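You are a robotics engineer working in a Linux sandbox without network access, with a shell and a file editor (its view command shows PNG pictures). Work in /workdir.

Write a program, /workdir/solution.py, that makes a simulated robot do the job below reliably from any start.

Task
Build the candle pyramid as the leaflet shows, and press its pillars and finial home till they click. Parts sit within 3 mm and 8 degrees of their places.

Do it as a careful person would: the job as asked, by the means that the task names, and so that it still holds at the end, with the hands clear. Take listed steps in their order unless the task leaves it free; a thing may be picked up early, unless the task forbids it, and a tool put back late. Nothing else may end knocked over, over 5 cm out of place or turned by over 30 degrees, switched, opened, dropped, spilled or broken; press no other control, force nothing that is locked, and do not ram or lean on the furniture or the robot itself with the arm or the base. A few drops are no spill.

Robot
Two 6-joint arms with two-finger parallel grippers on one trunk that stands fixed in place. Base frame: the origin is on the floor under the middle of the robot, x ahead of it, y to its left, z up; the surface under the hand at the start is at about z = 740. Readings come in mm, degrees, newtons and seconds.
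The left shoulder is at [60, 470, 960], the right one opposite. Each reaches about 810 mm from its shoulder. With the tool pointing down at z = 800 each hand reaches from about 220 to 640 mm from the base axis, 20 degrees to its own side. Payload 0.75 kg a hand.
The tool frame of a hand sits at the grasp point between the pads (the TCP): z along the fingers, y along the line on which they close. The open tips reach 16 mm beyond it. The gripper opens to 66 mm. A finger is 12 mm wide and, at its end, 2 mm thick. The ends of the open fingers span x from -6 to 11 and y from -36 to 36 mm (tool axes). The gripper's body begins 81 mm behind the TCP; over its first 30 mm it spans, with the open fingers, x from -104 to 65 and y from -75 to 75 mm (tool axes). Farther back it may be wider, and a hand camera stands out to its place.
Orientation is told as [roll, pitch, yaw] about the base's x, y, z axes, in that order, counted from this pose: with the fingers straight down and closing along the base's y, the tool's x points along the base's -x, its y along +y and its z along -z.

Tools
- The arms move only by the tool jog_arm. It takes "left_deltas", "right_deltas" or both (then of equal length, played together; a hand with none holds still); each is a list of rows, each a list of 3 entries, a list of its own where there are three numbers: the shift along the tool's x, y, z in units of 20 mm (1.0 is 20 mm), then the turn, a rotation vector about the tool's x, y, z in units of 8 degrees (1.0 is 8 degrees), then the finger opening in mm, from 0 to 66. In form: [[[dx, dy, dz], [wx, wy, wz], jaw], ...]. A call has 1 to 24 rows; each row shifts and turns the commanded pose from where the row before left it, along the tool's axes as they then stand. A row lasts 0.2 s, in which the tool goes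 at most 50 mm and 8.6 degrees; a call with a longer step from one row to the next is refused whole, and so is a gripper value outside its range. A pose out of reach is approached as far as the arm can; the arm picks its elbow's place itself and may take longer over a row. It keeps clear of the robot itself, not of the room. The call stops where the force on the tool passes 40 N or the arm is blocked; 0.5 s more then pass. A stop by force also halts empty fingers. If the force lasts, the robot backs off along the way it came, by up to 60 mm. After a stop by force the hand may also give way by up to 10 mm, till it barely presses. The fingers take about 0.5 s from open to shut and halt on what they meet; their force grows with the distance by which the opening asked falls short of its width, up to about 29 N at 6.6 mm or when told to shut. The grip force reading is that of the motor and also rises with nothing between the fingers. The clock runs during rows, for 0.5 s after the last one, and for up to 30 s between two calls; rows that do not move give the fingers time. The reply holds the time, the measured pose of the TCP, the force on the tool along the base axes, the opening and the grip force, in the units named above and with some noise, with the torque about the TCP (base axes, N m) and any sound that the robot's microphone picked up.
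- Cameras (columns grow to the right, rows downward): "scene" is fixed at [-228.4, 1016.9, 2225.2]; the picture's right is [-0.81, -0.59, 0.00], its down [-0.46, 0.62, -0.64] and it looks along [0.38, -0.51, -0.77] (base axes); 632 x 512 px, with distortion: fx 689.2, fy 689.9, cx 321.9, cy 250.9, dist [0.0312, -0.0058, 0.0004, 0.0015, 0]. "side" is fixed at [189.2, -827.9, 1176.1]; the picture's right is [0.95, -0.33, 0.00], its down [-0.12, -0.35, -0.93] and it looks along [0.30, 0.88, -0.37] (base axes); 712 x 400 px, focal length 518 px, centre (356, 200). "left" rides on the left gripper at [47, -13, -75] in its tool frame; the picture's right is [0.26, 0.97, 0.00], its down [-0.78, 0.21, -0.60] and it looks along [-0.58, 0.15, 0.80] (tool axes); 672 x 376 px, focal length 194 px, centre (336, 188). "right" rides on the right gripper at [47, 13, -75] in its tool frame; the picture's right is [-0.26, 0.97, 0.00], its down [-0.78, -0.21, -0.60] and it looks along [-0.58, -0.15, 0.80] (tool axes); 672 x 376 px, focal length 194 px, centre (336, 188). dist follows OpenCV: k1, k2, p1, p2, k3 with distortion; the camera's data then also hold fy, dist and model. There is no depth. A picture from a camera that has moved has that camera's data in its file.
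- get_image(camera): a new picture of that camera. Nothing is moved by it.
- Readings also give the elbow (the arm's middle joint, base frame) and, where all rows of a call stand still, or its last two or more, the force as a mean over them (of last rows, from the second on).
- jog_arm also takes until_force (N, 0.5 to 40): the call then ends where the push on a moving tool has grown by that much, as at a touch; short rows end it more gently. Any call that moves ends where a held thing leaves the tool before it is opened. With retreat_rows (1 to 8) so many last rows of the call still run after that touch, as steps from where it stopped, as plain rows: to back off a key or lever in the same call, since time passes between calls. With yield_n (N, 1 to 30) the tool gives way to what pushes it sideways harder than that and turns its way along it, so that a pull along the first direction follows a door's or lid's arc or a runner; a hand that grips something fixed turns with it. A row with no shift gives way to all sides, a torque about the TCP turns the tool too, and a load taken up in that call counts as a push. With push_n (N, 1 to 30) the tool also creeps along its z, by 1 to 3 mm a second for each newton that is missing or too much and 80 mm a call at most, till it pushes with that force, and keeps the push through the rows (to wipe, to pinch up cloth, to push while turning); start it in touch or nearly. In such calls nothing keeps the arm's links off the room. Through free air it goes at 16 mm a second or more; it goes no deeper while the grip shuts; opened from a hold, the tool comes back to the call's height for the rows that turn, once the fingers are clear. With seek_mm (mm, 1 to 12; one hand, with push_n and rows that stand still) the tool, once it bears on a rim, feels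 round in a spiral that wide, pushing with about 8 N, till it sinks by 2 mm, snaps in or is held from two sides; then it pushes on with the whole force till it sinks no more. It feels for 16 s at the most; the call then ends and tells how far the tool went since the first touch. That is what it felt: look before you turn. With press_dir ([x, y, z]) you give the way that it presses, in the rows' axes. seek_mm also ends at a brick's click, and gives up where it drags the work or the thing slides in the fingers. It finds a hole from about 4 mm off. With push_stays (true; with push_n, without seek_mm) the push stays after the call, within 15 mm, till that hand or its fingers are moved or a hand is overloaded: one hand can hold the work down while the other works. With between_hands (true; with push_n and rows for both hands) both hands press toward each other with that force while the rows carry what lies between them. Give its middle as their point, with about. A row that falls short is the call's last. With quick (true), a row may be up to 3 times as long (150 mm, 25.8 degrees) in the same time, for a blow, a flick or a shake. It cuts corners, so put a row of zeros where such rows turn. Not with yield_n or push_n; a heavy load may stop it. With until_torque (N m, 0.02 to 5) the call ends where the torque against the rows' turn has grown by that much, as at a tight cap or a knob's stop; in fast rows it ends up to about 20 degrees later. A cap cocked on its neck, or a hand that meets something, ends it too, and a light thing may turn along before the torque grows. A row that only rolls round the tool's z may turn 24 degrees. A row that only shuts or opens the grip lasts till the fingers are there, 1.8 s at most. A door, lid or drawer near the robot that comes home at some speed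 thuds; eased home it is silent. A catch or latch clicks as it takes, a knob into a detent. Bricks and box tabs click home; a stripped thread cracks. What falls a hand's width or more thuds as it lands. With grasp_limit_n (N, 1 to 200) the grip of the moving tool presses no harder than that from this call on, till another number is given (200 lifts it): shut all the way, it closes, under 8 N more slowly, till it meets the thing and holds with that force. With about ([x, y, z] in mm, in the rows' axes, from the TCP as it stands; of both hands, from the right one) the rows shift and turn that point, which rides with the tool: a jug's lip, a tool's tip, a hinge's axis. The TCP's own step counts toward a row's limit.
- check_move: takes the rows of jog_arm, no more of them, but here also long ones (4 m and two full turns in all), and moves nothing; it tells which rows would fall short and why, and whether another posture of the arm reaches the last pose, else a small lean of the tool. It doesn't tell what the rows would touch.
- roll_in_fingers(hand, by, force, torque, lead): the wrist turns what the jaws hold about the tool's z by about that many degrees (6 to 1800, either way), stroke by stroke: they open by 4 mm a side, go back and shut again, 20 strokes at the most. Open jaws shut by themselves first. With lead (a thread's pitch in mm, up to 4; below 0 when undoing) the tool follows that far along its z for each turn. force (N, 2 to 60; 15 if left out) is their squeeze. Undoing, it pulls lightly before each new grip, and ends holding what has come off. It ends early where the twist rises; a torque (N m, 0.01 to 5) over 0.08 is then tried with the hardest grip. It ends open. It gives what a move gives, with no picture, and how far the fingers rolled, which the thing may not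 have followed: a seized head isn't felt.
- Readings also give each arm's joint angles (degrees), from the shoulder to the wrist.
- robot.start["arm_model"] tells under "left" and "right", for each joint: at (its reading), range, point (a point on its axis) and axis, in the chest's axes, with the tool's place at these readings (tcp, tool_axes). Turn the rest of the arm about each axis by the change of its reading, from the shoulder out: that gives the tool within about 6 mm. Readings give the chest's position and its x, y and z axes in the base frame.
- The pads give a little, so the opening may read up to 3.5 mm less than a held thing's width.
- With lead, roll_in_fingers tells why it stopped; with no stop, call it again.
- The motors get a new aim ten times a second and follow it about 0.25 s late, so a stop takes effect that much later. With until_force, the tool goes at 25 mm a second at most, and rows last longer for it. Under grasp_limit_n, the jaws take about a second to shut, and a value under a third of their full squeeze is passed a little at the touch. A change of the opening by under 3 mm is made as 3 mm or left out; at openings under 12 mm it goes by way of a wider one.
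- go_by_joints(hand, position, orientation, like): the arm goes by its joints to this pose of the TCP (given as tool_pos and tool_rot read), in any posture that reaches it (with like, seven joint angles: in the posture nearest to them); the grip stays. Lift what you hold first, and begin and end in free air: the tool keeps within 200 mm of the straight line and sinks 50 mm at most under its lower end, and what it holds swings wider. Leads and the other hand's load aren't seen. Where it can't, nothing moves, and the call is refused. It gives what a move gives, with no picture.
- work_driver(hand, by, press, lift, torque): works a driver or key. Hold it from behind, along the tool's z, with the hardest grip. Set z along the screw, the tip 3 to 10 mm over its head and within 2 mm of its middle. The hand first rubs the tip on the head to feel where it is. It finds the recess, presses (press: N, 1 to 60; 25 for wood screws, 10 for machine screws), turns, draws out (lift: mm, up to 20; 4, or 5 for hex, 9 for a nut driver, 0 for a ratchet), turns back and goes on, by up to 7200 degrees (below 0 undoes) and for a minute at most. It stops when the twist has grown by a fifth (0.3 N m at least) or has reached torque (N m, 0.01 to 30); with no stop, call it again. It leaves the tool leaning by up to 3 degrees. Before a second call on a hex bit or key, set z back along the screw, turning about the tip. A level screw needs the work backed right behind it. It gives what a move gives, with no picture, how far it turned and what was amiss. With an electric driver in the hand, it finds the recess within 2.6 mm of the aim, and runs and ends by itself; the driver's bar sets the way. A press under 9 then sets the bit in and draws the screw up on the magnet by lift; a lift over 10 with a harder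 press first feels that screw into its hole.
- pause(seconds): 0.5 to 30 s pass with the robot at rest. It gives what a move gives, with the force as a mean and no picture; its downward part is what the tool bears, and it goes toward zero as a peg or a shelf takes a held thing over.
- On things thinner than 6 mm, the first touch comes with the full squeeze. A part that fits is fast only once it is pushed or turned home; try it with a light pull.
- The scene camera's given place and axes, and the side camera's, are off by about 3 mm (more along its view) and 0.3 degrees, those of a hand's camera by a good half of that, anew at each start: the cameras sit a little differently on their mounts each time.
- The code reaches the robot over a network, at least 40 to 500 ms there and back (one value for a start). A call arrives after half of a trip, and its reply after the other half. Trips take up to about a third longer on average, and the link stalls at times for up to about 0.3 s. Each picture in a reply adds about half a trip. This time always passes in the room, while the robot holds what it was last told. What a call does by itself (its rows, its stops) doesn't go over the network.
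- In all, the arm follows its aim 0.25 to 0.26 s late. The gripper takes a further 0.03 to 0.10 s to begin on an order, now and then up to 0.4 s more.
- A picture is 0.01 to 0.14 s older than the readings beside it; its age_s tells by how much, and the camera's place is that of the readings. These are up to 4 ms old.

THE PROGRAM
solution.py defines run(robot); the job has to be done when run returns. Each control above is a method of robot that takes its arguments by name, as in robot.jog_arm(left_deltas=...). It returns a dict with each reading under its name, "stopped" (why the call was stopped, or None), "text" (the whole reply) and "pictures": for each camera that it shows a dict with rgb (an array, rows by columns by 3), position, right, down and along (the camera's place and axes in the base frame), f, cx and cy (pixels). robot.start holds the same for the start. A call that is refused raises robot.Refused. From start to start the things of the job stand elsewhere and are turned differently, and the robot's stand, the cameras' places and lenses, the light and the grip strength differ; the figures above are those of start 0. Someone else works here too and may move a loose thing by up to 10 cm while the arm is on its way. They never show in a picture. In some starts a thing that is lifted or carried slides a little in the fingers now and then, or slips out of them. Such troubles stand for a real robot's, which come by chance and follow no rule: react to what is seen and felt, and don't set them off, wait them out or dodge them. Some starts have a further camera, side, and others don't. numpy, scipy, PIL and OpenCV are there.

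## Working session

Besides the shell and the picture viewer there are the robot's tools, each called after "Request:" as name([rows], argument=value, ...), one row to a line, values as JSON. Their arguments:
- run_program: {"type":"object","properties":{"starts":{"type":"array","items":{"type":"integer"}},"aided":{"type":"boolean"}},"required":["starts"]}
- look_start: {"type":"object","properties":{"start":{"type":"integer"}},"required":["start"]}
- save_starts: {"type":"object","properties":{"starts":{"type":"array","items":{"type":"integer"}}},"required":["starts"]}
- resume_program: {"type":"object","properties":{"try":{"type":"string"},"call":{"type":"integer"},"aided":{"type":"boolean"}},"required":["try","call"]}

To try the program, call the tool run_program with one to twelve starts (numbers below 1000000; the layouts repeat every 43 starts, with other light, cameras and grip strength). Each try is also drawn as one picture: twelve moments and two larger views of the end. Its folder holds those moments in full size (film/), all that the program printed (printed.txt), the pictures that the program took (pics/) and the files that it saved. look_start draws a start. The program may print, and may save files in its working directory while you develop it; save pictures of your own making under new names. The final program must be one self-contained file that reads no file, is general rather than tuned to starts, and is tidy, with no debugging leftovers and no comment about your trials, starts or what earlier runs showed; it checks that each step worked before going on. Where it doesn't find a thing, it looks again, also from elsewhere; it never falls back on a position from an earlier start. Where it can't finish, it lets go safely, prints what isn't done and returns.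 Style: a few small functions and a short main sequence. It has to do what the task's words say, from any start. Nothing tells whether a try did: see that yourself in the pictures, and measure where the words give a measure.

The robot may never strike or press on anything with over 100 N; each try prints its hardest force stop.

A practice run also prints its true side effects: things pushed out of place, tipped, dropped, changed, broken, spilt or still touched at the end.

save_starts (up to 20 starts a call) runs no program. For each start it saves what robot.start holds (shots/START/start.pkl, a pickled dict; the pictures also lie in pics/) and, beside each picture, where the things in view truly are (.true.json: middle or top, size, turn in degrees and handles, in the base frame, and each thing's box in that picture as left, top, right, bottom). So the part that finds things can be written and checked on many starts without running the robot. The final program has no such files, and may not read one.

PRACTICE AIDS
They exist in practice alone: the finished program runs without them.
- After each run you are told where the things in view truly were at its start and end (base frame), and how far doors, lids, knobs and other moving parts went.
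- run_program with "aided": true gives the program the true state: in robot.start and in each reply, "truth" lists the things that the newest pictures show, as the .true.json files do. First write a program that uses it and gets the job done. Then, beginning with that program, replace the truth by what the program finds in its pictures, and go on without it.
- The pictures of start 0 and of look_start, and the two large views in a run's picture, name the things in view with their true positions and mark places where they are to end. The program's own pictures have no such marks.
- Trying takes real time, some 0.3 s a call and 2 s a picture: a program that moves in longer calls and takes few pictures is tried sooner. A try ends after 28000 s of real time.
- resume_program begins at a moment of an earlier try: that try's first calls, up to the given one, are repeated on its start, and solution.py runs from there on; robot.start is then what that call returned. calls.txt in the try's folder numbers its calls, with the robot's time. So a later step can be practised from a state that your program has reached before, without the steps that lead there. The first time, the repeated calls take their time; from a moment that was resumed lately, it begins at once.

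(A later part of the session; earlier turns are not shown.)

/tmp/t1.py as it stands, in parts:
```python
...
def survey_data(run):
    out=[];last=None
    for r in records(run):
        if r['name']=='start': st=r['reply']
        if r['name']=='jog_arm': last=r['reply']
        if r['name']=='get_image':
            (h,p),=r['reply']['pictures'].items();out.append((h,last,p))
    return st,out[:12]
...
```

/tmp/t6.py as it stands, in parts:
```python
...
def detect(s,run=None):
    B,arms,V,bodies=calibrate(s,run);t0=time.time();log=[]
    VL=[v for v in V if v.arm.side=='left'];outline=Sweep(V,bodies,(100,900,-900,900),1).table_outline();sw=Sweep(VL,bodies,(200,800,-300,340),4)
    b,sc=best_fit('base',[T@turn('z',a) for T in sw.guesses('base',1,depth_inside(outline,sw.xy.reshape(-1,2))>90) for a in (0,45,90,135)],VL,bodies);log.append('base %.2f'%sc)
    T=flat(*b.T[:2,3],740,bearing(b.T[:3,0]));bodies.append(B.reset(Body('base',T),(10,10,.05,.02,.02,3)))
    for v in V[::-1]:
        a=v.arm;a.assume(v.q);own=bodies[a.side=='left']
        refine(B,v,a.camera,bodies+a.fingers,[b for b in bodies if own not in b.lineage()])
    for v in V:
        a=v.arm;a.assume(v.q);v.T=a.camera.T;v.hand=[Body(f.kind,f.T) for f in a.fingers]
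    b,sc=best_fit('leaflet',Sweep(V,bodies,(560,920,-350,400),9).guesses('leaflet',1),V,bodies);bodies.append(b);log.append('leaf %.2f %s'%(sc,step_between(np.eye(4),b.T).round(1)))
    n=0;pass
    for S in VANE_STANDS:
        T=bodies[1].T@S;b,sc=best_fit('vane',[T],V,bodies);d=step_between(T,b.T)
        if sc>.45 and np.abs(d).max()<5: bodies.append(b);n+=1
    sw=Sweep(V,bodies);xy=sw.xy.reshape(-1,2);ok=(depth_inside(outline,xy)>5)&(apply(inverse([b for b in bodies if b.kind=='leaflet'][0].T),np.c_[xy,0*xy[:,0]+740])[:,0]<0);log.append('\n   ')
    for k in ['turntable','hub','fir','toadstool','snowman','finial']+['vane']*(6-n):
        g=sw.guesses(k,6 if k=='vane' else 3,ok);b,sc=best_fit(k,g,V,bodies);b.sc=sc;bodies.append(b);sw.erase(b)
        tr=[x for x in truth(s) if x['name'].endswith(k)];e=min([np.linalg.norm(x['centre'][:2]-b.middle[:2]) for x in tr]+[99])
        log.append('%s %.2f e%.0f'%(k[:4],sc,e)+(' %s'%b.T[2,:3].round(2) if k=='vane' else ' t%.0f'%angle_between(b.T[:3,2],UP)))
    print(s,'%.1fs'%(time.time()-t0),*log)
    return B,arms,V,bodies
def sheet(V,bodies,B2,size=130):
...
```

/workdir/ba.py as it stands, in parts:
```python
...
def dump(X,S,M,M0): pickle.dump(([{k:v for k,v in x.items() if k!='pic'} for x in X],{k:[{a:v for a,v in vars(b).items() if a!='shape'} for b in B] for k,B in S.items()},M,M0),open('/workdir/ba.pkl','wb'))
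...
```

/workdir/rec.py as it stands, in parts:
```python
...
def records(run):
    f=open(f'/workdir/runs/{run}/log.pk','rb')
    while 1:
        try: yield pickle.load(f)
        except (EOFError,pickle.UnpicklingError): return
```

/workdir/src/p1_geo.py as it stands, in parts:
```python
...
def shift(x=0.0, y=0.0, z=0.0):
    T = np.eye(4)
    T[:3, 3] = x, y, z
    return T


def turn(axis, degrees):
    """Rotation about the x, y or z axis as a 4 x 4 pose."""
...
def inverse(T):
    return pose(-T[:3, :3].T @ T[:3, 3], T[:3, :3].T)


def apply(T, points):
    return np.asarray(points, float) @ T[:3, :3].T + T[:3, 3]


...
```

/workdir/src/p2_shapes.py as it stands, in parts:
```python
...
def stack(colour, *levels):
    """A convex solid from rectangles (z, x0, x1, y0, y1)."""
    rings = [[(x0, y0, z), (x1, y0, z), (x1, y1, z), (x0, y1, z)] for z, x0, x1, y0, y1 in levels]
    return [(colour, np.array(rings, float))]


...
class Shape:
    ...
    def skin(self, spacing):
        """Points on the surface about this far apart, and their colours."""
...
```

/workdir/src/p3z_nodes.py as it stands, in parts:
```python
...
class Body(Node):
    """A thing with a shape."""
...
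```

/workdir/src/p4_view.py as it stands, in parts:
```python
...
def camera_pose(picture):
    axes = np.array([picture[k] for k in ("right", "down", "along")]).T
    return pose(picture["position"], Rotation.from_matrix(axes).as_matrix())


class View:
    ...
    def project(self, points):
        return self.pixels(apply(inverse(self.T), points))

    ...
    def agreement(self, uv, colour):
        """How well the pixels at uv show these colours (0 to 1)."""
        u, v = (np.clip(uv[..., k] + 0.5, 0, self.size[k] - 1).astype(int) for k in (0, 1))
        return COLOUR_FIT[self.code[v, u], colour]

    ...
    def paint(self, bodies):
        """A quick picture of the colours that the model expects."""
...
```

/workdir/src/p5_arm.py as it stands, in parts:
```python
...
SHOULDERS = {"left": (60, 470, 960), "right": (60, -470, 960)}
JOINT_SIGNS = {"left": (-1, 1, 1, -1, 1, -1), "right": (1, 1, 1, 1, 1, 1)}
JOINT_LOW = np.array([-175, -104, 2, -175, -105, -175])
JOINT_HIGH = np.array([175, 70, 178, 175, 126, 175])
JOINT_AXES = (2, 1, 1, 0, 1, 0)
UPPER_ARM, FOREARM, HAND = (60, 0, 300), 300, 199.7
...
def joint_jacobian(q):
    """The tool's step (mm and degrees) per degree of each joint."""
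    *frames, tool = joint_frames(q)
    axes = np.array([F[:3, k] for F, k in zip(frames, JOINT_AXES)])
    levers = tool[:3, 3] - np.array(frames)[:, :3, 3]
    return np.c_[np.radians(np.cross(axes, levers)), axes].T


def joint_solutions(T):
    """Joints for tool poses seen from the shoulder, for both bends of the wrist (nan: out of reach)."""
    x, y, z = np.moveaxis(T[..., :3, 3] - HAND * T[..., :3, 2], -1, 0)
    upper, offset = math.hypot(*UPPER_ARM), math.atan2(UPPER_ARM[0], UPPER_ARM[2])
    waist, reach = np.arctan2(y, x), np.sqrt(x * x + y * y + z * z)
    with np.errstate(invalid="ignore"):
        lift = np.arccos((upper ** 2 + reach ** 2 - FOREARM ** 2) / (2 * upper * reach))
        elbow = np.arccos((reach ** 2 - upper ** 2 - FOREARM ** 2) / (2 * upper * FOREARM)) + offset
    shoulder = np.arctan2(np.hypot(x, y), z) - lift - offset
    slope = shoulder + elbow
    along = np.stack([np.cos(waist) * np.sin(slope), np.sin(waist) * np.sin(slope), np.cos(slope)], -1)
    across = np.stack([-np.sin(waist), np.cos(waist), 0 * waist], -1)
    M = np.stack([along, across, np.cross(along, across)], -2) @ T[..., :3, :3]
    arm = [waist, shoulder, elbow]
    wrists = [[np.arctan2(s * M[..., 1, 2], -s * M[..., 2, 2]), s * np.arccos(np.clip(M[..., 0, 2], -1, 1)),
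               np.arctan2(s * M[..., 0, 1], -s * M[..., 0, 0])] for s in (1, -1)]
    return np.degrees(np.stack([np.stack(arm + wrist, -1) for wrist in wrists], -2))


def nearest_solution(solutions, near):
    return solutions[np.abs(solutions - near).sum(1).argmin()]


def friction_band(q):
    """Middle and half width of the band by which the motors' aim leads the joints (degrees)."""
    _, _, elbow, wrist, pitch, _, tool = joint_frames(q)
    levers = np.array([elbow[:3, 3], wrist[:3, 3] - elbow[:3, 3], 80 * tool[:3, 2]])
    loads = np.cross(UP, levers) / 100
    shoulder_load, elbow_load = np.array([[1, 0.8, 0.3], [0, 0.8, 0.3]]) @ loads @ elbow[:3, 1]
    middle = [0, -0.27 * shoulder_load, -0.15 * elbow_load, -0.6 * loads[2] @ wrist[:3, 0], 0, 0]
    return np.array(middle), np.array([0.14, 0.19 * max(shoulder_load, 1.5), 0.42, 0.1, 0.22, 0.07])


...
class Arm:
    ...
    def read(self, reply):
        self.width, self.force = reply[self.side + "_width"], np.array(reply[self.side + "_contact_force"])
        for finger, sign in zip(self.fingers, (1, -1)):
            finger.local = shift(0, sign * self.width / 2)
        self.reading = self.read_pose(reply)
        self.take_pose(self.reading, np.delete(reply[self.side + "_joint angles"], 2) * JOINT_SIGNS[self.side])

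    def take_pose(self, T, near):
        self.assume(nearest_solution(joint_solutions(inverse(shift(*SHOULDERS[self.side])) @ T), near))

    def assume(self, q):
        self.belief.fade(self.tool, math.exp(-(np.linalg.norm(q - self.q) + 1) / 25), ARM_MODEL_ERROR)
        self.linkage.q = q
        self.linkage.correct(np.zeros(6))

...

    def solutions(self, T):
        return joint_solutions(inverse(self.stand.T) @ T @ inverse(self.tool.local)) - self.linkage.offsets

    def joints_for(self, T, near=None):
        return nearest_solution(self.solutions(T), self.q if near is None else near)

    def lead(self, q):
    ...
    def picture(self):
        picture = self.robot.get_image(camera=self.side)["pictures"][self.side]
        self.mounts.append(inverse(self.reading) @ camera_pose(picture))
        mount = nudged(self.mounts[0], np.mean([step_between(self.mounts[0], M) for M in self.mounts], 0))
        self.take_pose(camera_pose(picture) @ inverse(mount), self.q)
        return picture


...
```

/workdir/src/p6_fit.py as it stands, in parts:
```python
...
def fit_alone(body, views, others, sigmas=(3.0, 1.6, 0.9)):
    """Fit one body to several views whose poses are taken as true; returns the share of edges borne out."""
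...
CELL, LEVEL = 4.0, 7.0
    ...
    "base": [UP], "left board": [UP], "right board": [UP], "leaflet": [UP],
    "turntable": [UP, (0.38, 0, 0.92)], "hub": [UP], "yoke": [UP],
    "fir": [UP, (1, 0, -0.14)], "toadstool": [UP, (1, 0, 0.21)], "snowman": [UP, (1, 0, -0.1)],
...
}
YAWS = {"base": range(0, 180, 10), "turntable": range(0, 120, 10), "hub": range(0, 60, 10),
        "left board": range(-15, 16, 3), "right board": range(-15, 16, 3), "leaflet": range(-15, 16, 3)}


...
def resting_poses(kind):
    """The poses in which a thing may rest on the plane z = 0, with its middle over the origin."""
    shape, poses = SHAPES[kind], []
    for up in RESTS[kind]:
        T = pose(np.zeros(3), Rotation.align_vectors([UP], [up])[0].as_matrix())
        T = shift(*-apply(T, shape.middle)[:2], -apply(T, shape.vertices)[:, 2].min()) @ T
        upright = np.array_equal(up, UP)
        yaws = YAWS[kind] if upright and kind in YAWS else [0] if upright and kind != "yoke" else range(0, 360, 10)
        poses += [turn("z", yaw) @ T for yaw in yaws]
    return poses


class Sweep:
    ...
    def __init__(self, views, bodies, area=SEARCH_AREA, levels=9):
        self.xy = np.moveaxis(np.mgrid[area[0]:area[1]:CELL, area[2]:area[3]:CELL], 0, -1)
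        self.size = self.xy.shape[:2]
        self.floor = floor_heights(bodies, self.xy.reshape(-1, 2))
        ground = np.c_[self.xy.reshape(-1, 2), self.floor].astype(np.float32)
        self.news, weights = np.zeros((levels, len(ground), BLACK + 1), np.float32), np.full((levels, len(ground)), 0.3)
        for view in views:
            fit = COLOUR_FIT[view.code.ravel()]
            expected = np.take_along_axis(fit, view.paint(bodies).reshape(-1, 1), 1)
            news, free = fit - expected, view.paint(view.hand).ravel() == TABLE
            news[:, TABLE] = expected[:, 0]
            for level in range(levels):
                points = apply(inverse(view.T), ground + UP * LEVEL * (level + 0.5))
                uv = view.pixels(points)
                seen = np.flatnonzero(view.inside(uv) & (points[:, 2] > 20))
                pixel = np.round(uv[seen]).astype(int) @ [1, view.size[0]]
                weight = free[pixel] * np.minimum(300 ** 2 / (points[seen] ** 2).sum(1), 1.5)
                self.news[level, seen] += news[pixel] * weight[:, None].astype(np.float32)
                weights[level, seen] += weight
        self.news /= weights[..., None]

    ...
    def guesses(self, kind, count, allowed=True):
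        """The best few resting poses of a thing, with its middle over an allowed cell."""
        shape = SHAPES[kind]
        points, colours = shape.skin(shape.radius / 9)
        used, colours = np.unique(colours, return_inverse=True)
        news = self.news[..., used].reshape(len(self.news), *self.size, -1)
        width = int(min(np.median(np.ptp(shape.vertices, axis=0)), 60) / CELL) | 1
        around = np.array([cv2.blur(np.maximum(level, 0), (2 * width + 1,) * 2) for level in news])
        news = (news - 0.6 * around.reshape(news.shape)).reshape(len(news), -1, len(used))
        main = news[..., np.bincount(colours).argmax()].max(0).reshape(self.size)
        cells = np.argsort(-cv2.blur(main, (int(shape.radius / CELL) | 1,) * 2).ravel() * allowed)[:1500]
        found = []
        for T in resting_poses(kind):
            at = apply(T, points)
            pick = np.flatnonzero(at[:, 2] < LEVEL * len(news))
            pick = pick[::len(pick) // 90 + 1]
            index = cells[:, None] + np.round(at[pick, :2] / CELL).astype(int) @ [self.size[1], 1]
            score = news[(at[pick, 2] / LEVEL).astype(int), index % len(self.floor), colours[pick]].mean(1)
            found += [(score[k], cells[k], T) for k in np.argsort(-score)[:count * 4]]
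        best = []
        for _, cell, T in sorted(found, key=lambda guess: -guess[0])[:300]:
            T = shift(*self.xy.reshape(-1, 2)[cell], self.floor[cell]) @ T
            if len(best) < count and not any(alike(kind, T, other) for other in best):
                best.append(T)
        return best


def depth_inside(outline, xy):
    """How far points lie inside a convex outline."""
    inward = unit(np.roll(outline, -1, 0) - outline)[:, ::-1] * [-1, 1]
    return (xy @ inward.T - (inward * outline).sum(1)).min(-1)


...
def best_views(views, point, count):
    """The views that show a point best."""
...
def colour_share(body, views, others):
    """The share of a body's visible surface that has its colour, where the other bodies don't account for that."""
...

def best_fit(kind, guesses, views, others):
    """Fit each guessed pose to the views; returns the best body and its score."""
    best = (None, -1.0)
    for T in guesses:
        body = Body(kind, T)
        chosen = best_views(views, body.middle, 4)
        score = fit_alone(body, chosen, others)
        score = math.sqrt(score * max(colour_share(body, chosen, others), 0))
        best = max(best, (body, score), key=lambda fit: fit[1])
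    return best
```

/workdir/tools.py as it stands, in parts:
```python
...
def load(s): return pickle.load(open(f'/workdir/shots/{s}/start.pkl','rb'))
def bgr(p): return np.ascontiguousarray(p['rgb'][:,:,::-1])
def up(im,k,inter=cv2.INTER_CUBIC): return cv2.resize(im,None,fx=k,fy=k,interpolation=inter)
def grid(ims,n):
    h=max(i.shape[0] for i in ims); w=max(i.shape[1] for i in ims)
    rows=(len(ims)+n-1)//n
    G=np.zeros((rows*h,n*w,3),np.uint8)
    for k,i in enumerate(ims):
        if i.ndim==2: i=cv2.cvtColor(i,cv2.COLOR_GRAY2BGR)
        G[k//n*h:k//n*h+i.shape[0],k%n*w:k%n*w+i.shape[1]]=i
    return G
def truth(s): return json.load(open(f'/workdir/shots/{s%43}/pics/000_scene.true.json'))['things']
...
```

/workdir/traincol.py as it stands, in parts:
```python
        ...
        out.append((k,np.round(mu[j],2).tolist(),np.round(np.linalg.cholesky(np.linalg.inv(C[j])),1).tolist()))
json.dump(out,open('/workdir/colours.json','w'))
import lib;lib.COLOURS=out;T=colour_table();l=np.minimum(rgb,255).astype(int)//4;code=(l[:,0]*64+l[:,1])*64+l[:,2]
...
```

```bash
cd /tmp; export OMP_NUM_THREADS=1 OPENBLAS_NUM_THREADS=1; python3 t2.py "(22,)" v; python3 - <<'E'
import sys; sys.path.insert(0,'/workdir')
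from tools import *
for x in truth(22): print(x['name'],x['centre'],x['yaw'],x['tilt'])
E
grep -i -A3 "yoke\|base" /workdir/runs/009_start22/printed.txt | head; ls /workdir/runs/009_start22
```

```text
right [-0.11 -0.1  -0.08  3.35 -1.65 -1.8 ] [0.67 0.42 0.47 0.59 0.67 2.29] [('rig', 391, 0.53), ('lef', 36, 0.08), ('can', 25, 0.51), ('can', 10, 0.62), ('pil', 100, 0.55), ('fin', 89, 0.75), ('oth', 80, 0.36)]
right [-0.15 -0.   -0.14  2.93 -1.28 -4.35] [0.64 0.41 0.46 0.4  0.6  1.12] [('rig', 426, 0.59), ('lef', 148, 0.02), ('can', 12, 0.49), ('can', 29, 0.45), ('pil', 27, 0.34), ('yok', 83, 0.02), ('fin', 89, 0.41), ('oth', 81, 0.32)]
right [-0.13 -0.17 -0.17  2.83 -0.91 -4.39] [0.63 0.35 0.35 0.34 0.25 0.28] [('rig', 510, 0.66), ('can', 11, 0.65), ('can', 17, 0.75), ('can', 25, 0.73), ('can', 34, 0.53), ('pil', 42, 0.39), ('pil', 155, 0.62), ('spi', 90, 0.65), ('fin', 90, 0.34), ('oth', 82, 0.58)]
right [-0.21 -0.08 -0.33  2.71 -0.78 -4.11] [0.63 0.31 0.19 0.12 0.22 0.19] [('rig', 449, 0.59), ('lef', 19, 0.0), ('can', 26, 0.36), ('can', 24, 0.47), ('can', 22, 0.47), ('can', 17, 0.6), ('pil', 36, 0.6), ('pil', 3, 0.42), ('spi', 74, 0.56), ('fin', 89, 0.58), ('oth', 82, 0.41)]
right [-0.28 -0.14 -0.34  2.72 -1.   -4.15] [0.63 0.24 0.17 0.06 0.17 0.15] [('rig', 382, 0.61), ('lef', 136, 0.08), ('can', 18, 0.38), ('can', 16, 0.43), ('can', 14, 0.25), ('spi', 27, 0.78), ('yok', 50, 0.02), ('fin', 88, 0.08), ('oth', 80, 0.55)]
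right [-0.3  -0.22 -0.28  2.71 -1.11 -4.19] [0.63 0.18 0.15 0.05 0.14 0.13] [('rig', 417, 0.59), ('lef', 120, 0.08), ('can', 17, 0.47), ('can', 20, 0.38), ('can', 22, 0.37), ('can', 25, 0.34), ('pil', 44, 0.31), ('pil', 56, 0.28), ('spi', 56, 0.42), ('yok', 48, 0.01), ('fin', 90, 0.31), ('oth', 80, 0.5)]
left [-0.25  0.19  0.07  7.03 -8.04 -1.61] [0.66 0.43 0.47 0.63 0.63 2.08] [('rig', 87, 0.02), ('lef', 245, 0.35), ('yok', 99, 0.03), ('fin', 80, 0.26), ('oth', 88, 0.73)]
left [-0.19  0.31  0.07  7.51 -8.18 -0.15] [0.65 0.42 0.47 0.47 0.6  1.28] [('rig', 58, 0.02), ('lef', 325, 0.11), ('pil', 66, 0.01), ('pil', 14, 0.02), ('fin', 81, 0.35), ('oth', 89, 0.42)]
left [-0.16  0.41 -0.2   7.09 -8.23  0.23] [0.64 0.38 0.41 0.41 0.38 0.32] [('lef', 435, 0.18), ('yok', 137, 0.13), ('fin', 82, 0.38), ('oth', 87, 0.29)]
left [-0.16  0.32  0.09  7.3  -8.37  0.27] [0.64 0.37 0.29 0.2  0.33 0.27] [('lef', 386, 0.04), ('yok', 62, 0.02), ('fin', 81, 0.4), ('oth', 88, 0.47)]
left [-0.16  0.34  0.09  7.29 -8.39  0.28] [0.64 0.37 0.28 0.14 0.32 0.25] [('rig', 174, 0.01), ('lef', 150, 0.01), ('can', 14, 0.0), ('can', 9, 0.0), ('can', 4, 0.01), ('can', 9, 0.1), ('pil', 35, 0.03), ('pil', 32, 0.02), ('spi', 26, 0.0), ('fin', 80, 0.19), ('oth', 90, 0.06)]
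left [-0.16  0.34  0.08  7.3  -8.37  0.26] [0.64 0.36 0.28 0.1  0.26 0.23] [('rig', 154, 0.0), ('lef', 240, 0.02), ('can', 11, 0.0), ('can', 11, 0.0), ('can', 11, 0.0), ('can', 10, 0.0), ('pil', 27, 0.0), ('pil', 27, 0.0), ('spi', 19, 0.0), ('yok', 33, 0.01), ('fin', 80, 0.3), ('oth', 90, 0.18)]
22 1.4s [0.52 0.58 0.64 0.57 0.62 0.58 0.34 0.11 0.18 0.04 0.01 0.02] [[5.8, 3.5, -0.2], [130.8, -8.3, -0.0]]
    [-0.16  0.34  0.08  7.3  -8.37  0.26] [-1.33 -1.13 -5.67  0.11  0.11 -0.05] [ 0.19  0.59  2.1  -0.05 -0.31  0.04]
    [-0.3  -0.22 -0.28  2.71 -1.11 -4.19] [ 0.41 -1.82  1.75  0.1   0.42 -0.1 ] [ 1.93 -1.94  2.7  -0.1  -0.24 -0.04]
pyramid base [597.0, -18.0, 755.0] 6.0 0
turntable [412.0, -220.0, 769.0] 95.0 0
wooden fir [397.0, -480.0, 750.0] -178.0 98
toadstool [489.0, -412.0, 770.0] 74.0 0
snowman [469.0, -346.0, 774.0] 38.0 0
pyramid candle [584.0, -196.0, 782.0] -91.0 0
pyramid candle [582.0, -258.0, 782.0] -91.0 0
pyramid candle [581.0, -320.0, 782.0] -91.0 0
pyramid candle [579.0, -382.0, 782.0] -91.0 0
brass spindle [661.0, -388.0, 817.0] -92.0 2
yoke [620.0, 265.0, 761.0] 0.0 0
rotor hub [421.0, 236.0, 762.0] 125.0 0
vane [440.0, 370.0, 766.0] -90.0 2
vane [488.0, 370.0, 766.0] -90.0 2
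vane [536.0, 370.0, 766.0] -90.0 2
vane [598.0, 404.0, 751.0] -100.0 48
calls.txt
film
film.png
log.pk
out.txt
pics
printed.txt
solution.py
```

```bash
cd /tmp; export OMP_NUM_THREADS=1 OPENBLAS_NUM_THREADS=1; cat > t12.py <<'E'
from t1 import *
ims=[]
for s in (35,4):
    st,S=survey_data(f'009_start{s}');ims+=[bgr(S[k][2])[::-1,::-1] for k in (7,8,9)]
cv2.imwrite('/workdir/v/b.png',grid([ims[k] for k in (0,3,1,4,2,5)],2))
print([ (s,[round(x['yaw']) for x in truth(s) if x['name']=='pyramid base'][0]) for s in range(43)])
E
python3 t12.py
```

```text
[(0, -97), (1, -4), (2, -23), (3, 85), (4, -105), (5, -87), (6, -91), (7, 28), (8, -166), (9, 51), (10, -84), (11, -103), (12, -95), (13, -92), (14, -86), (15, -177), (16, -1), (17, -3), (18, -81), (19, 178), (20, -92), (21, -94), (22, 6), (23, -80), (24, -95), (25, 100), (26, -94), (27, -2), (28, -104), (29, -87), (30, -173), (31, 177), (32, -95), (33, -94), (34, -167), (35, -172), (36, -97), (37, -96), (38, -110), (39, -83), (40, 83), (41, -100), (42, -92)]
```

View /workdir/v/b.png

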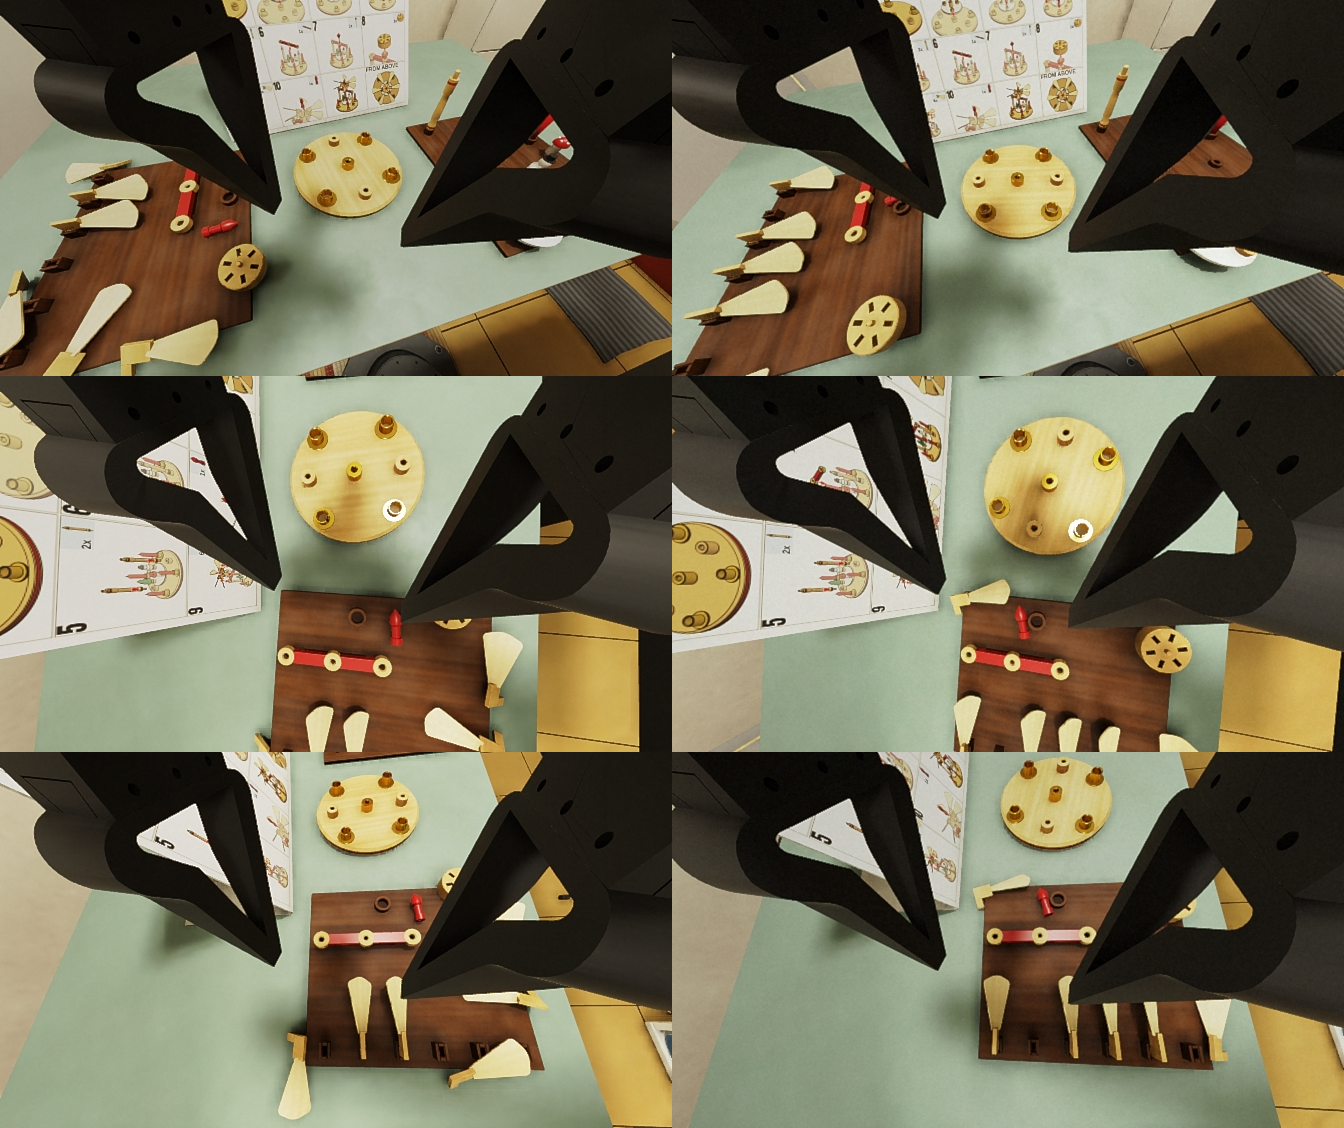

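```bash
cd /workdir; python3 - <<'E'
from tools import *
p=load(0)['pictures']['scene']
def back(u,v,z):
    d=p['right']*(u-p['cx'])/p['f']+p['down']*(v-p['cy'])/p['f']+p['along'];d=np.array(d);return np.array(p['position'])+d*(z-p['position'][2])/d[2]
for k in ('right','down','along','position'): p[k]=np.array(p[k])
for u,v in ((283,468),(470,200),(480,170),(320,511)): print(back(u,v,833).round(),back(u,v,800).round())
im=up(bgr(p)[100:512,250:632],2.2);cv2.imwrite('v/a.png',np.hstack([im,cv2.resize(up(bgr(load(0)['pictures']['side'])[:, :500],2),(1000,im.shape[0]))]))
E
```

```text
[170. 612. 833.] [179. 602. 800.]
[ 227. -300.  833.] [ 238. -331.  800.]
[ 262. -423.  833.] [ 273. -457.  800.]
[ 55. 637. 833.] [ 62. 628. 800.]
```

View /workdir/v/a.png

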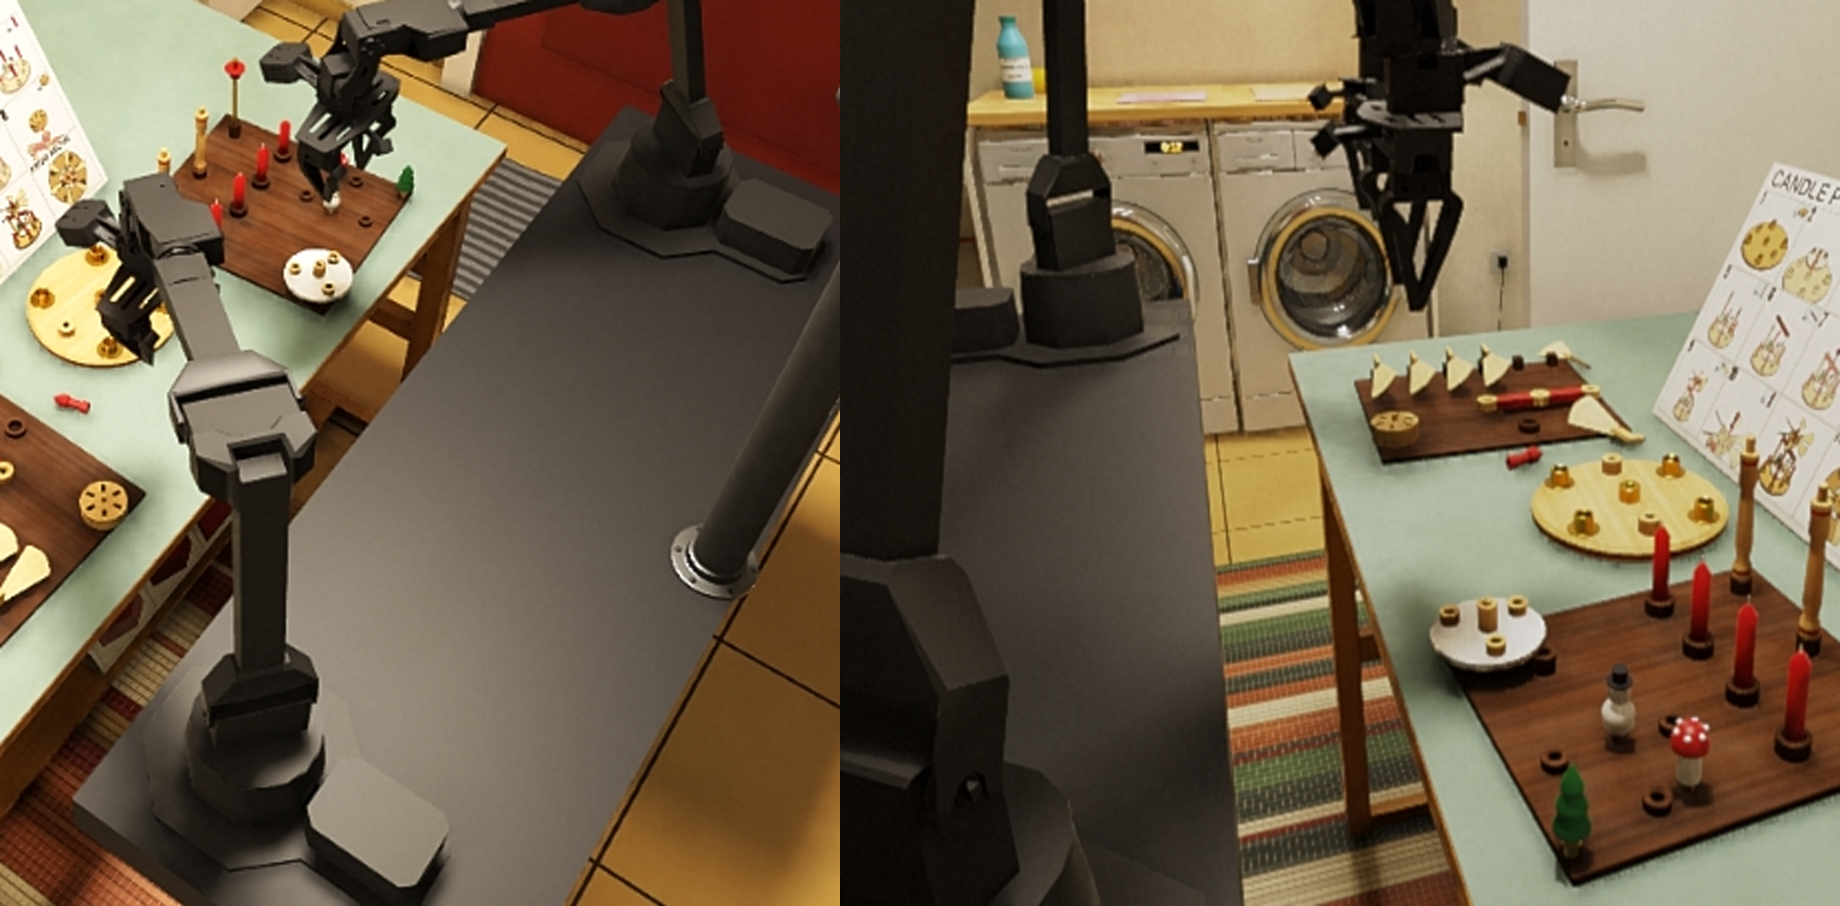

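```bash
cd /tmp; export OMP_NUM_THREADS=1 OPENBLAS_NUM_THREADS=1; cat > t13.py <<'E'
from t1 import *
for s in (1,4,5,7,11):
  D={'left':[],'right':[]}
  for r in records(f'009_start{s}'):
    if r['name']=='jog_arm': last=r['reply']
    if r['name']=='note' and r.get('what')=='go':
        h=r['side'];q=r['got'];J=joint_jacobian(q);Jm=np.r_[J[:3]*180/np.pi/1000,J[3:]]
        tau=Jm.T@np.r_[last[h+'_contact_force'],last[h+'_moment']]
        D[h].append((np.radians(r['aim']-q),tau))
  for h,d in D.items():
    e,t=np.array(d).transpose(1,0,2);o=[]
    for j in range(6):
        A=np.c_[e[:,j],np.ones(len(e))];c=np.linalg.lstsq(A,t[:,j],rcond=None)[0];o.append('%.0f(%.2f %.2f/%.2f)'%(c[0],c[1],np.std(A@c-t[:,j]),np.std(t[:,j])))
    print(s,h,*o)
E
python3 t13.py
```

```text
1 left -2(0.10 0.28/0.28) -24(-0.50 0.48/0.56) -83(-0.86 0.60/0.87) -1(0.00 0.08/0.08) -1(-0.21 0.57/0.57) 1(-0.01 0.02/0.02)
1 right 19(0.05 0.25/0.27) -12(-0.37 0.45/0.48) -132(-0.61 0.45/1.09) 2(0.05 0.11/0.11) -6(-0.20 0.72/0.72) 0(0.01 0.02/0.02)
4 left 8(-0.00 0.25/0.25) -26(-0.59 0.50/0.57) -103(-0.86 0.60/0.93) -3(-0.01 0.10/0.10) 7(-0.08 0.54/0.54) 2(-0.00 0.03/0.03)
4 right -8(-0.16 0.32/0.32) -27(-0.69 0.45/0.55) -83(-0.53 0.68/0.92) -1(-0.01 0.15/0.15) -9(-0.20 0.66/0.66) -0(-0.00 0.03/0.03)
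5 left 8(0.06 0.32/0.32) -19(-0.40 0.63/0.68) -93(-0.79 0.58/1.20) -0(-0.00 0.10/0.10) 46(-0.07 0.69/0.74) 1(0.00 0.02/0.02)
5 right 10(0.01 0.30/0.30) -6(-0.25 0.56/0.56) -102(-0.91 0.80/1.20) -5(0.06 0.13/0.14) 6(-0.21 0.79/0.79) 1(0.00 0.02/0.02)
7 left 4(0.04 0.33/0.33) -23(-0.46 0.69/0.76) -105(-0.67 0.62/1.18) 1(0.00 0.13/0.13) 6(-0.17 0.72/0.72) 1(0.00 0.02/0.02)
7 right 9(-0.13 0.30/0.30) -11(-0.38 0.53/0.55) -105(-0.91 0.62/1.04) 4(-0.01 0.10/0.10) 7(-0.15 0.69/0.69) -0(0.00 0.03/0.03)
11 left 9(0.01 0.30/0.30) -14(-0.49 0.60/0.62) -103(-0.28 0.82/1.14) 1(-0.02 0.12/0.12) -8(-0.22 0.74/0.74) -0(-0.01 0.02/0.02)
11 right 6(-0.04 0.28/0.29) -29(-0.58 0.68/0.78) -122(-1.05 0.49/1.20) -0(0.01 0.10/0.10) 24(-0.13 0.66/0.67) 1(0.00 0.03/0.03)
```

```bash
cd /workdir; python3 - <<'E'
import re,json
s=open('src/p5_arm.py').read()
s=s.replace('''JOINT_LOW = np.array([-175, -104, 2, -175, -105, -175])
JOINT_HIGH = np.array([175, 70, 178, 175, 126, 175])
''','''JOINT_LOW = np.array([-120, -95, 8, -168, 16, -168])
JOINT_HIGH = np.array([120, 64, 168, 168, 120, 168])
''')
a=s.index('def joint_solutions');b=s.index('def friction_band')
s=s[:a]+'''def joint_solution(T):
    """Joints for tool poses seen from the shoulder, with the wrist bent down (nan: out of reach)."""
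    x, y, z = np.moveaxis(T[..., :3, 3] - HAND * T[..., :3, 2], -1, 0)
    upper, offset = math.hypot(*UPPER_ARM), math.atan2(UPPER_ARM[0], UPPER_ARM[2])
    waist, reach = np.arctan2(y, x), np.sqrt(x * x + y * y + z * z)
    with np.errstate(invalid="ignore"):
        lift = np.arccos((upper ** 2 + reach ** 2 - FOREARM ** 2) / (2 * upper * reach))
        elbow = np.arccos((reach ** 2 - upper ** 2 - FOREARM ** 2) / (2 * upper * FOREARM)) + offset
    shoulder = np.arctan2(np.hypot(x, y), z) - lift - offset
    slope = shoulder + elbow
    along = np.stack([np.cos(waist) * np.sin(slope), np.sin(waist) * np.sin(slope), np.cos(slope)], -1)
    across = np.stack([-np.sin(waist), np.cos(waist), 0 * waist], -1)
    M = np.stack([along, across, np.cross(along, across)], -2) @ T[..., :3, :3]
    wrist = [np.arctan2(M[..., 1, 2], -M[..., 2, 2]), np.arccos(np.clip(M[..., 0, 2], -1, 1)),
             np.arctan2(M[..., 0, 1], -M[..., 0, 0])]
    return np.degrees(np.stack([waist, shoulder, elbow, *wrist], -1))


'''+s[b:]
s=s.replace('''        self.take_pose(self.reading, np.delete(reply[self.side + "_joint angles"], 2) * JOINT_SIGNS[self.side])

    def take_pose(self, T, near):
        self.assume(nearest_solution(joint_solutions(inverse(shift(*SHOULDERS[self.side])) @ T), near))
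''','''        self.take_pose(self.reading)

    def take_pose(self, T):
        self.assume(joint_solution(inverse(shift(*SHOULDERS[self.side])) @ T))
''')
s=s.replace('''    def solutions(self, T):
        return joint_solutions(inverse(self.stand.T) @ T @ inverse(self.tool.local)) - self.linkage.offsets

    def joints_for(self, T, near=None):
        return nearest_solution(self.solutions(T), self.q if near is None else near)
''','''    def joints_for(self, T):
        return joint_solution(inverse(self.stand.T) @ T @ inverse(self.tool.local)) - self.linkage.offsets
''')
s=s.replace("self.take_pose(camera_pose(picture) @ inverse(mount), self.q)","self.take_pose(camera_pose(picture) @ inverse(mount))")
s=re.sub(r'JOINT_SIGNS = .*\n','',s)
open('src/p5_arm.py','w').write(s)
s=open('src/p6_fit.py').read()
s=s.replace('''            index = cells[:, None] + np.round(at[pick, :2] / CELL).astype(int) @ [self.size[1], 1]
            score = news[(at[pick, 2] / LEVEL).astype(int), index % len(self.floor), colours[pick]].mean(1)
''','''            spots = np.stack(np.divmod(cells, self.size[1]), -1)[:, None] + np.round(at[pick, :2] / CELL).astype(int)
            index = np.clip(spots, 0, np.array(self.size) - 1) @ [self.size[1], 1]
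            score = news[(at[pick, 2] / LEVEL).astype(int), index, colours[pick]].mean(1)
''')
open('src/p6_fit.py','w').write(s)
C=json.load(open('colours.json'))
import numpy as np
f=lambda rgb:(lambda r,g,b:[round((r+g+b)/3,2),round(r-g,2),round(b-g,2)])(*np.log(np.array(rgb)+10.))
k=[i for i,c in enumerate(C) if c[0]==3][-1];print(C[k]);C.insert(k+1,[3,f((222,214,188)),C[k][2]]);json.dump(C,open('colours.json','w'))
E
cd /tmp; export OMP_NUM_THREADS=1 OPENBLAS_NUM_THREADS=1; python3 t6.py "(35,4,7,18,22,37)"
```

```text
[3, [5.3, 0.06, -0.26], [[10.2, 0.0, 0.0], [0.1, 46.4, 0.0], [-6.8, 6.0, 17.9]]]
35 7.5s base 0.72 leaf 0.65 [653.8  98.5 745.   -0.1   0.2   4.7] 
    turn 0.52 e2 t1 hub 0.69 e3 t0 fir 0.74 e3 t1 toad 0.21 e99 t85 snow 0.69 e3 t0 fini 0.72 e99 t86 vane 0.77 e99 [-0.09 -0.84  0.54] vane 0.76 e2 [ 0.02 -0.86  0.51] vane 0.80 e2 [-0.12 -0.67  0.73] vane 0.77 e3 [ 0.04 -0.56  0.82]
4 5.6s base 0.55 leaf 0.71 [653.7 115.  745.6  -0.    0.7   0.3] 
    turn 0.74 e4 t1 hub 0.78 e3 t0 fir 0.73 e4 t0 toad 0.65 e5 t0 snow 0.72 e6 t1 fini 0.64 e99 t87 vane 0.75 e2 [ 0.01 -0.86  0.51] vane 0.67 e99 [-0.02 -0.94  0.33]
7 4.8s base 0.70 leaf 0.71 [638.7  48.5 745.7   0.    0.5  -1.7] 
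    turn 0.74 e1 t1 hub 0.76 e1 t0 fir 0.70 e1 t1 toad 0.70 e1 t0 snow 0.23 e99 t94 fini 0.67 e99 t89 vane 0.82 e2 [ 0.01 -0.85  0.53]
18 5.1s base 0.63 leaf 0.66 [701.6 -20.9 745.5  -0.    0.2   1.1] 
    turn 0.64 e2 t1 hub 0.72 e4 t0 fir 0.69 e2 t0 toad 0.60 e2 t2 snow 0.59 e3 t100 fini 0.57 e99 t106 vane 0.70 e99 [-0.15 -0.64  0.75] vane 0.69 e4 [ 0.17 -0.99  0.03]
22 5.3s base 0.61 leaf 0.64 [745.   11.2 745.   -0.    0.1   0.1] 
    turn 0.70 e7 t0 hub 0.68 e5 t0 fir 0.75 e7 t99 toad 0.69 e9 t1 snow 0.73 e7 t1 fini 0.59 e99 t84 vane 0.80 e5 [-0.09 -0.71  0.7 ] vane 0.67 e99 [ 0.16 -0.99  0.03]
37 4.7s base 0.69 leaf 0.67 [714.8  37.9 746.2  -0.1   0.7   0.4] 
    turn 0.68 e9 t22 hub 0.66 e9 t2 fir 0.66 e8 t0 toad 0.53 e9 t1 snow 0.13 e99 t93 fini 0.55 e99 t91 vane 0.59 e99 [ 0.24 -0.97  0.06]
```

```bash
cd /workdir; python3 - <<'E'
s=open('src/p6_fit.py').read()
s=s.replace('''            fit = COLOUR_FIT[view.code.ravel()]
            expected = np.take_along_axis(fit, view.paint(bodies).reshape(-1, 1), 1)
            news, free = fit - expected, view.paint(view.hand).ravel() == TABLE
''','''            fit, painted = COLOUR_FIT[view.code.ravel()], view.paint(bodies).reshape(-1, 1)
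            expected = np.take_along_axis(fit, painted, 1)
            news, free = fit - expected, (view.paint(view.hand).ravel() == TABLE) & (painted[:, 0] <= WOOD)
''')
a=s.index('def best_fit')
s=s[:a]+'''def best_yaw(body, views):
    """The turn about its own axis at which a body's cups, sockets or slots show best."""
    points, colours = body.shape.skin(2.5)
    detail = colours != np.bincount(colours).argmax()

    def shown(yaw):
        at = apply(body.T @ turn("z", yaw), points[detail])
        return sum(view.agreement(view.project(at), colours[detail]).sum() for view in views)
    return max(range(-PERIODS[body.kind] // 2, PERIODS[body.kind] // 2, 3), key=shown)


def best_fit(kind, guesses, views, others):
    """Fit each guessed pose to the views; returns the best body and its score."""
    best = (None, -1.0)
    for T in guesses:
        body = Body(kind, T)
        chosen = best_views(views, body.middle, 4)
        score = fit_alone(body, chosen, others)
        if kind in PERIODS:
            body.local = body.local @ turn("z", best_yaw(body, chosen))
            score = fit_alone(body, chosen, others)
        score = math.sqrt(score * max(colour_share(body, chosen, others), 0))
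        best = max(best, (body, score), key=lambda fit: fit[1])
    return best


'''
s=s.replace('''YAWS = {"base": range(0, 180, 10), "turntable": range(0, 120, 10), "hub": range(0, 60, 10),
        "left board": range(-15, 16, 3), "right board": range(-15, 16, 3), "leaflet": range(-15, 16, 3)}
''','''PERIODS = {"base": 180, "turntable": 120, "hub": 60}
SQUARED = ("left board", "right board", "leaflet")
''')
s=s.replace('''        yaws = YAWS[kind] if upright and kind in YAWS else [0] if upright and kind != "yoke" else range(0, 360, 10)
''','''        yaws = range(-15, 16, 3) if kind in SQUARED else [0] if upright and kind != "yoke" else range(0, 360, 10)
''')
s=s.replace('''"hub": [UP], "yoke"''','''"hub": [UP, (0.25, 0, 0.97)], "yoke"''')
open('src/p6_fit.py','w').write(s)
s=open('/tmp/t6.py').read()
s=s.replace("[T@turn('z',a) for T in sw.guesses('base',1,depth_inside(outline,sw.xy.reshape(-1,2))>90) for a in (0,45,90,135)]","sw.guesses('base',1,depth_inside(outline,sw.xy.reshape(-1,2))>90)")
open('/tmp/t6.py','w').write(s)
E
cd /tmp; export OMP_NUM_THREADS=1 OPENBLAS_NUM_THREADS=1; python3 t6.py "(35,1,4,5,7,11,18,21,22,37)"
```

```text
35 7.0s base 0.72 leaf 0.65 [653.8  98.5 745.   -0.1   0.2   4.7] 
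    turn 0.75 e3 t0 hub 0.69 e3 t0 fir 0.75 e3 t1 toad 0.66 e3 t0 snow 0.47 e99 t104 fini 0.72 e99 t86 vane 0.76 e99 [-0.09 -0.84  0.54] vane 0.76 e2 [ 0.02 -0.86  0.51] vane 0.80 e2 [-0.12 -0.67  0.73] vane 0.77 e3 [ 0.04 -0.56  0.82]
1 4.5s base 0.71 leaf 0.59 [725.2 -33.3 750.1   0.9   0.8   1.2] 
    turn 0.74 e9 t1 hub 0.70 e22 t0 fir 0.77 e8 t0 toad 0.72 e10 t0 snow 0.69 e10 t0 fini 0.69 e99 t86 vane 0.70 e15 [ 0.06 -0.97  0.23]
4 5.5s base 0.71 leaf 0.71 [653.6 115.  745.7  -0.    0.7   0.3] 
    turn 0.74 e4 t1 hub 0.77 e3 t0 fir 0.74 e4 t0 toad 0.15 e99 t74 snow 0.71 e6 t1 fini 0.63 e99 t87 vane 0.77 e2 [ 0.01 -0.85  0.52] vane 0.68 e99 [-0.02 -0.94  0.34]
5 4.5s base 0.70 leaf 0.64 [695.4 160.4 745.2  -0.1   0.4   1.7] 
    turn 0.73 e3 t1 hub 0.68 e4 t15 fir 0.64 e4 t1 toad 0.72 e3 t0 snow 0.75 e4 t0 fini 0.66 e99 t88 vane 0.76 e4 [ 0.14 -0.94  0.31]
7 4.6s base 0.70 leaf 0.71 [638.7  48.5 745.7   0.    0.5  -1.7] 
    turn 0.74 e1 t1 hub 0.76 e1 t0 fir 0.71 e1 t1 toad 0.69 e1 t0 snow 0.23 e99 t93 fini 0.67 e99 t89 vane 0.82 e2 [ 0.01 -0.85  0.53]
11 5.5s base 0.74 leaf 0.67 [705.1  60.4 745.6  -0.    0.4  -0. ] 
    turn 0.76 e2 t0 hub 0.70 e3 t15 fir 0.65 e2 t1 toad 0.62 e2 t79 snow 0.60 e2 t1 fini 0.67 e99 t87 vane 0.73 e1 [ 0.16 -0.99  0.02] vane 0.62 e12 [ 0.16  0.99 -0.02]
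18 5.1s base 0.63 leaf 0.66 [701.7 -20.9 745.5  -0.    0.2   1.1] 
    turn 0.64 e2 t1 hub 0.72 e4 t0 fir 0.69 e2 t0 toad 0.61 e2 t2 snow 0.59 e3 t100 fini 0.57 e99 t72 vane 0.70 e99 [-0.15 -0.64  0.75] vane 0.69 e4 [ 0.17 -0.99  0.03]
21 5.0s base 0.67 leaf 0.75 [600.5  18.6 745.9  -0.    0.9   1.8] 
    turn 0.75 e1 t1 hub 0.74 e3 t13 fir 0.69 e2 t0 toad 0.70 e2 t1 snow 0.64 e1 t1 fini 0.64 e99 t89 vane 0.74 e99 [ 0.14 -0.95  0.27]
22 5.4s base 0.61 leaf 0.64 [745.   11.2 745.   -0.    0.1   0.1] 
    turn 0.70 e7 t0 hub 0.69 e5 t0 fir 0.75 e7 t99 toad 0.69 e9 t1 snow 0.74 e7 t1 fini 0.60 e99 t86 vane 0.80 e5 [-0.09 -0.71  0.7 ] vane 0.67 e99 [ 0.16 -0.99  0.03]
37 4.7s base 0.69 leaf 0.67 [714.7  37.9 746.1  -0.1   0.7   0.4] 
    turn 0.69 e9 t22 hub 0.66 e8 t2 fir 0.65 e9 t0 toad 0.54 e9 t1 snow 0.61 e9 t2 fini 0.56 e99 t91 vane 0.59 e99 [ 0.24 -0.97  0.06]
```

```bash
cd /tmp; export OMP_NUM_THREADS=1 OPENBLAS_NUM_THREADS=1; cat > t10.py <<'E'
from t6 import *
ims=[]
for s,k in ((35,'snowman'),(7,'snowman'),(4,'toadstool'),(18,'finial'),(11,'vane')):
    B,arms,V,bodies=detect(s);sn=[b for b in bodies if b.kind==k][-1];print(sn.middle)
    ims+=sheet(V,bodies,[sn],200)
cv2.imwrite('/workdir/v/a.png',grid(ims,6))
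E
python3 t10.py | grep '^\['
```

```text
[700.8  -96.81 746.6 ]
[ 710.87 -103.49  751.67]
[ 370.92 -517.73  750.8 ]
[546.16 114.01 753.21]
[354.69 241.82 750.64]
```

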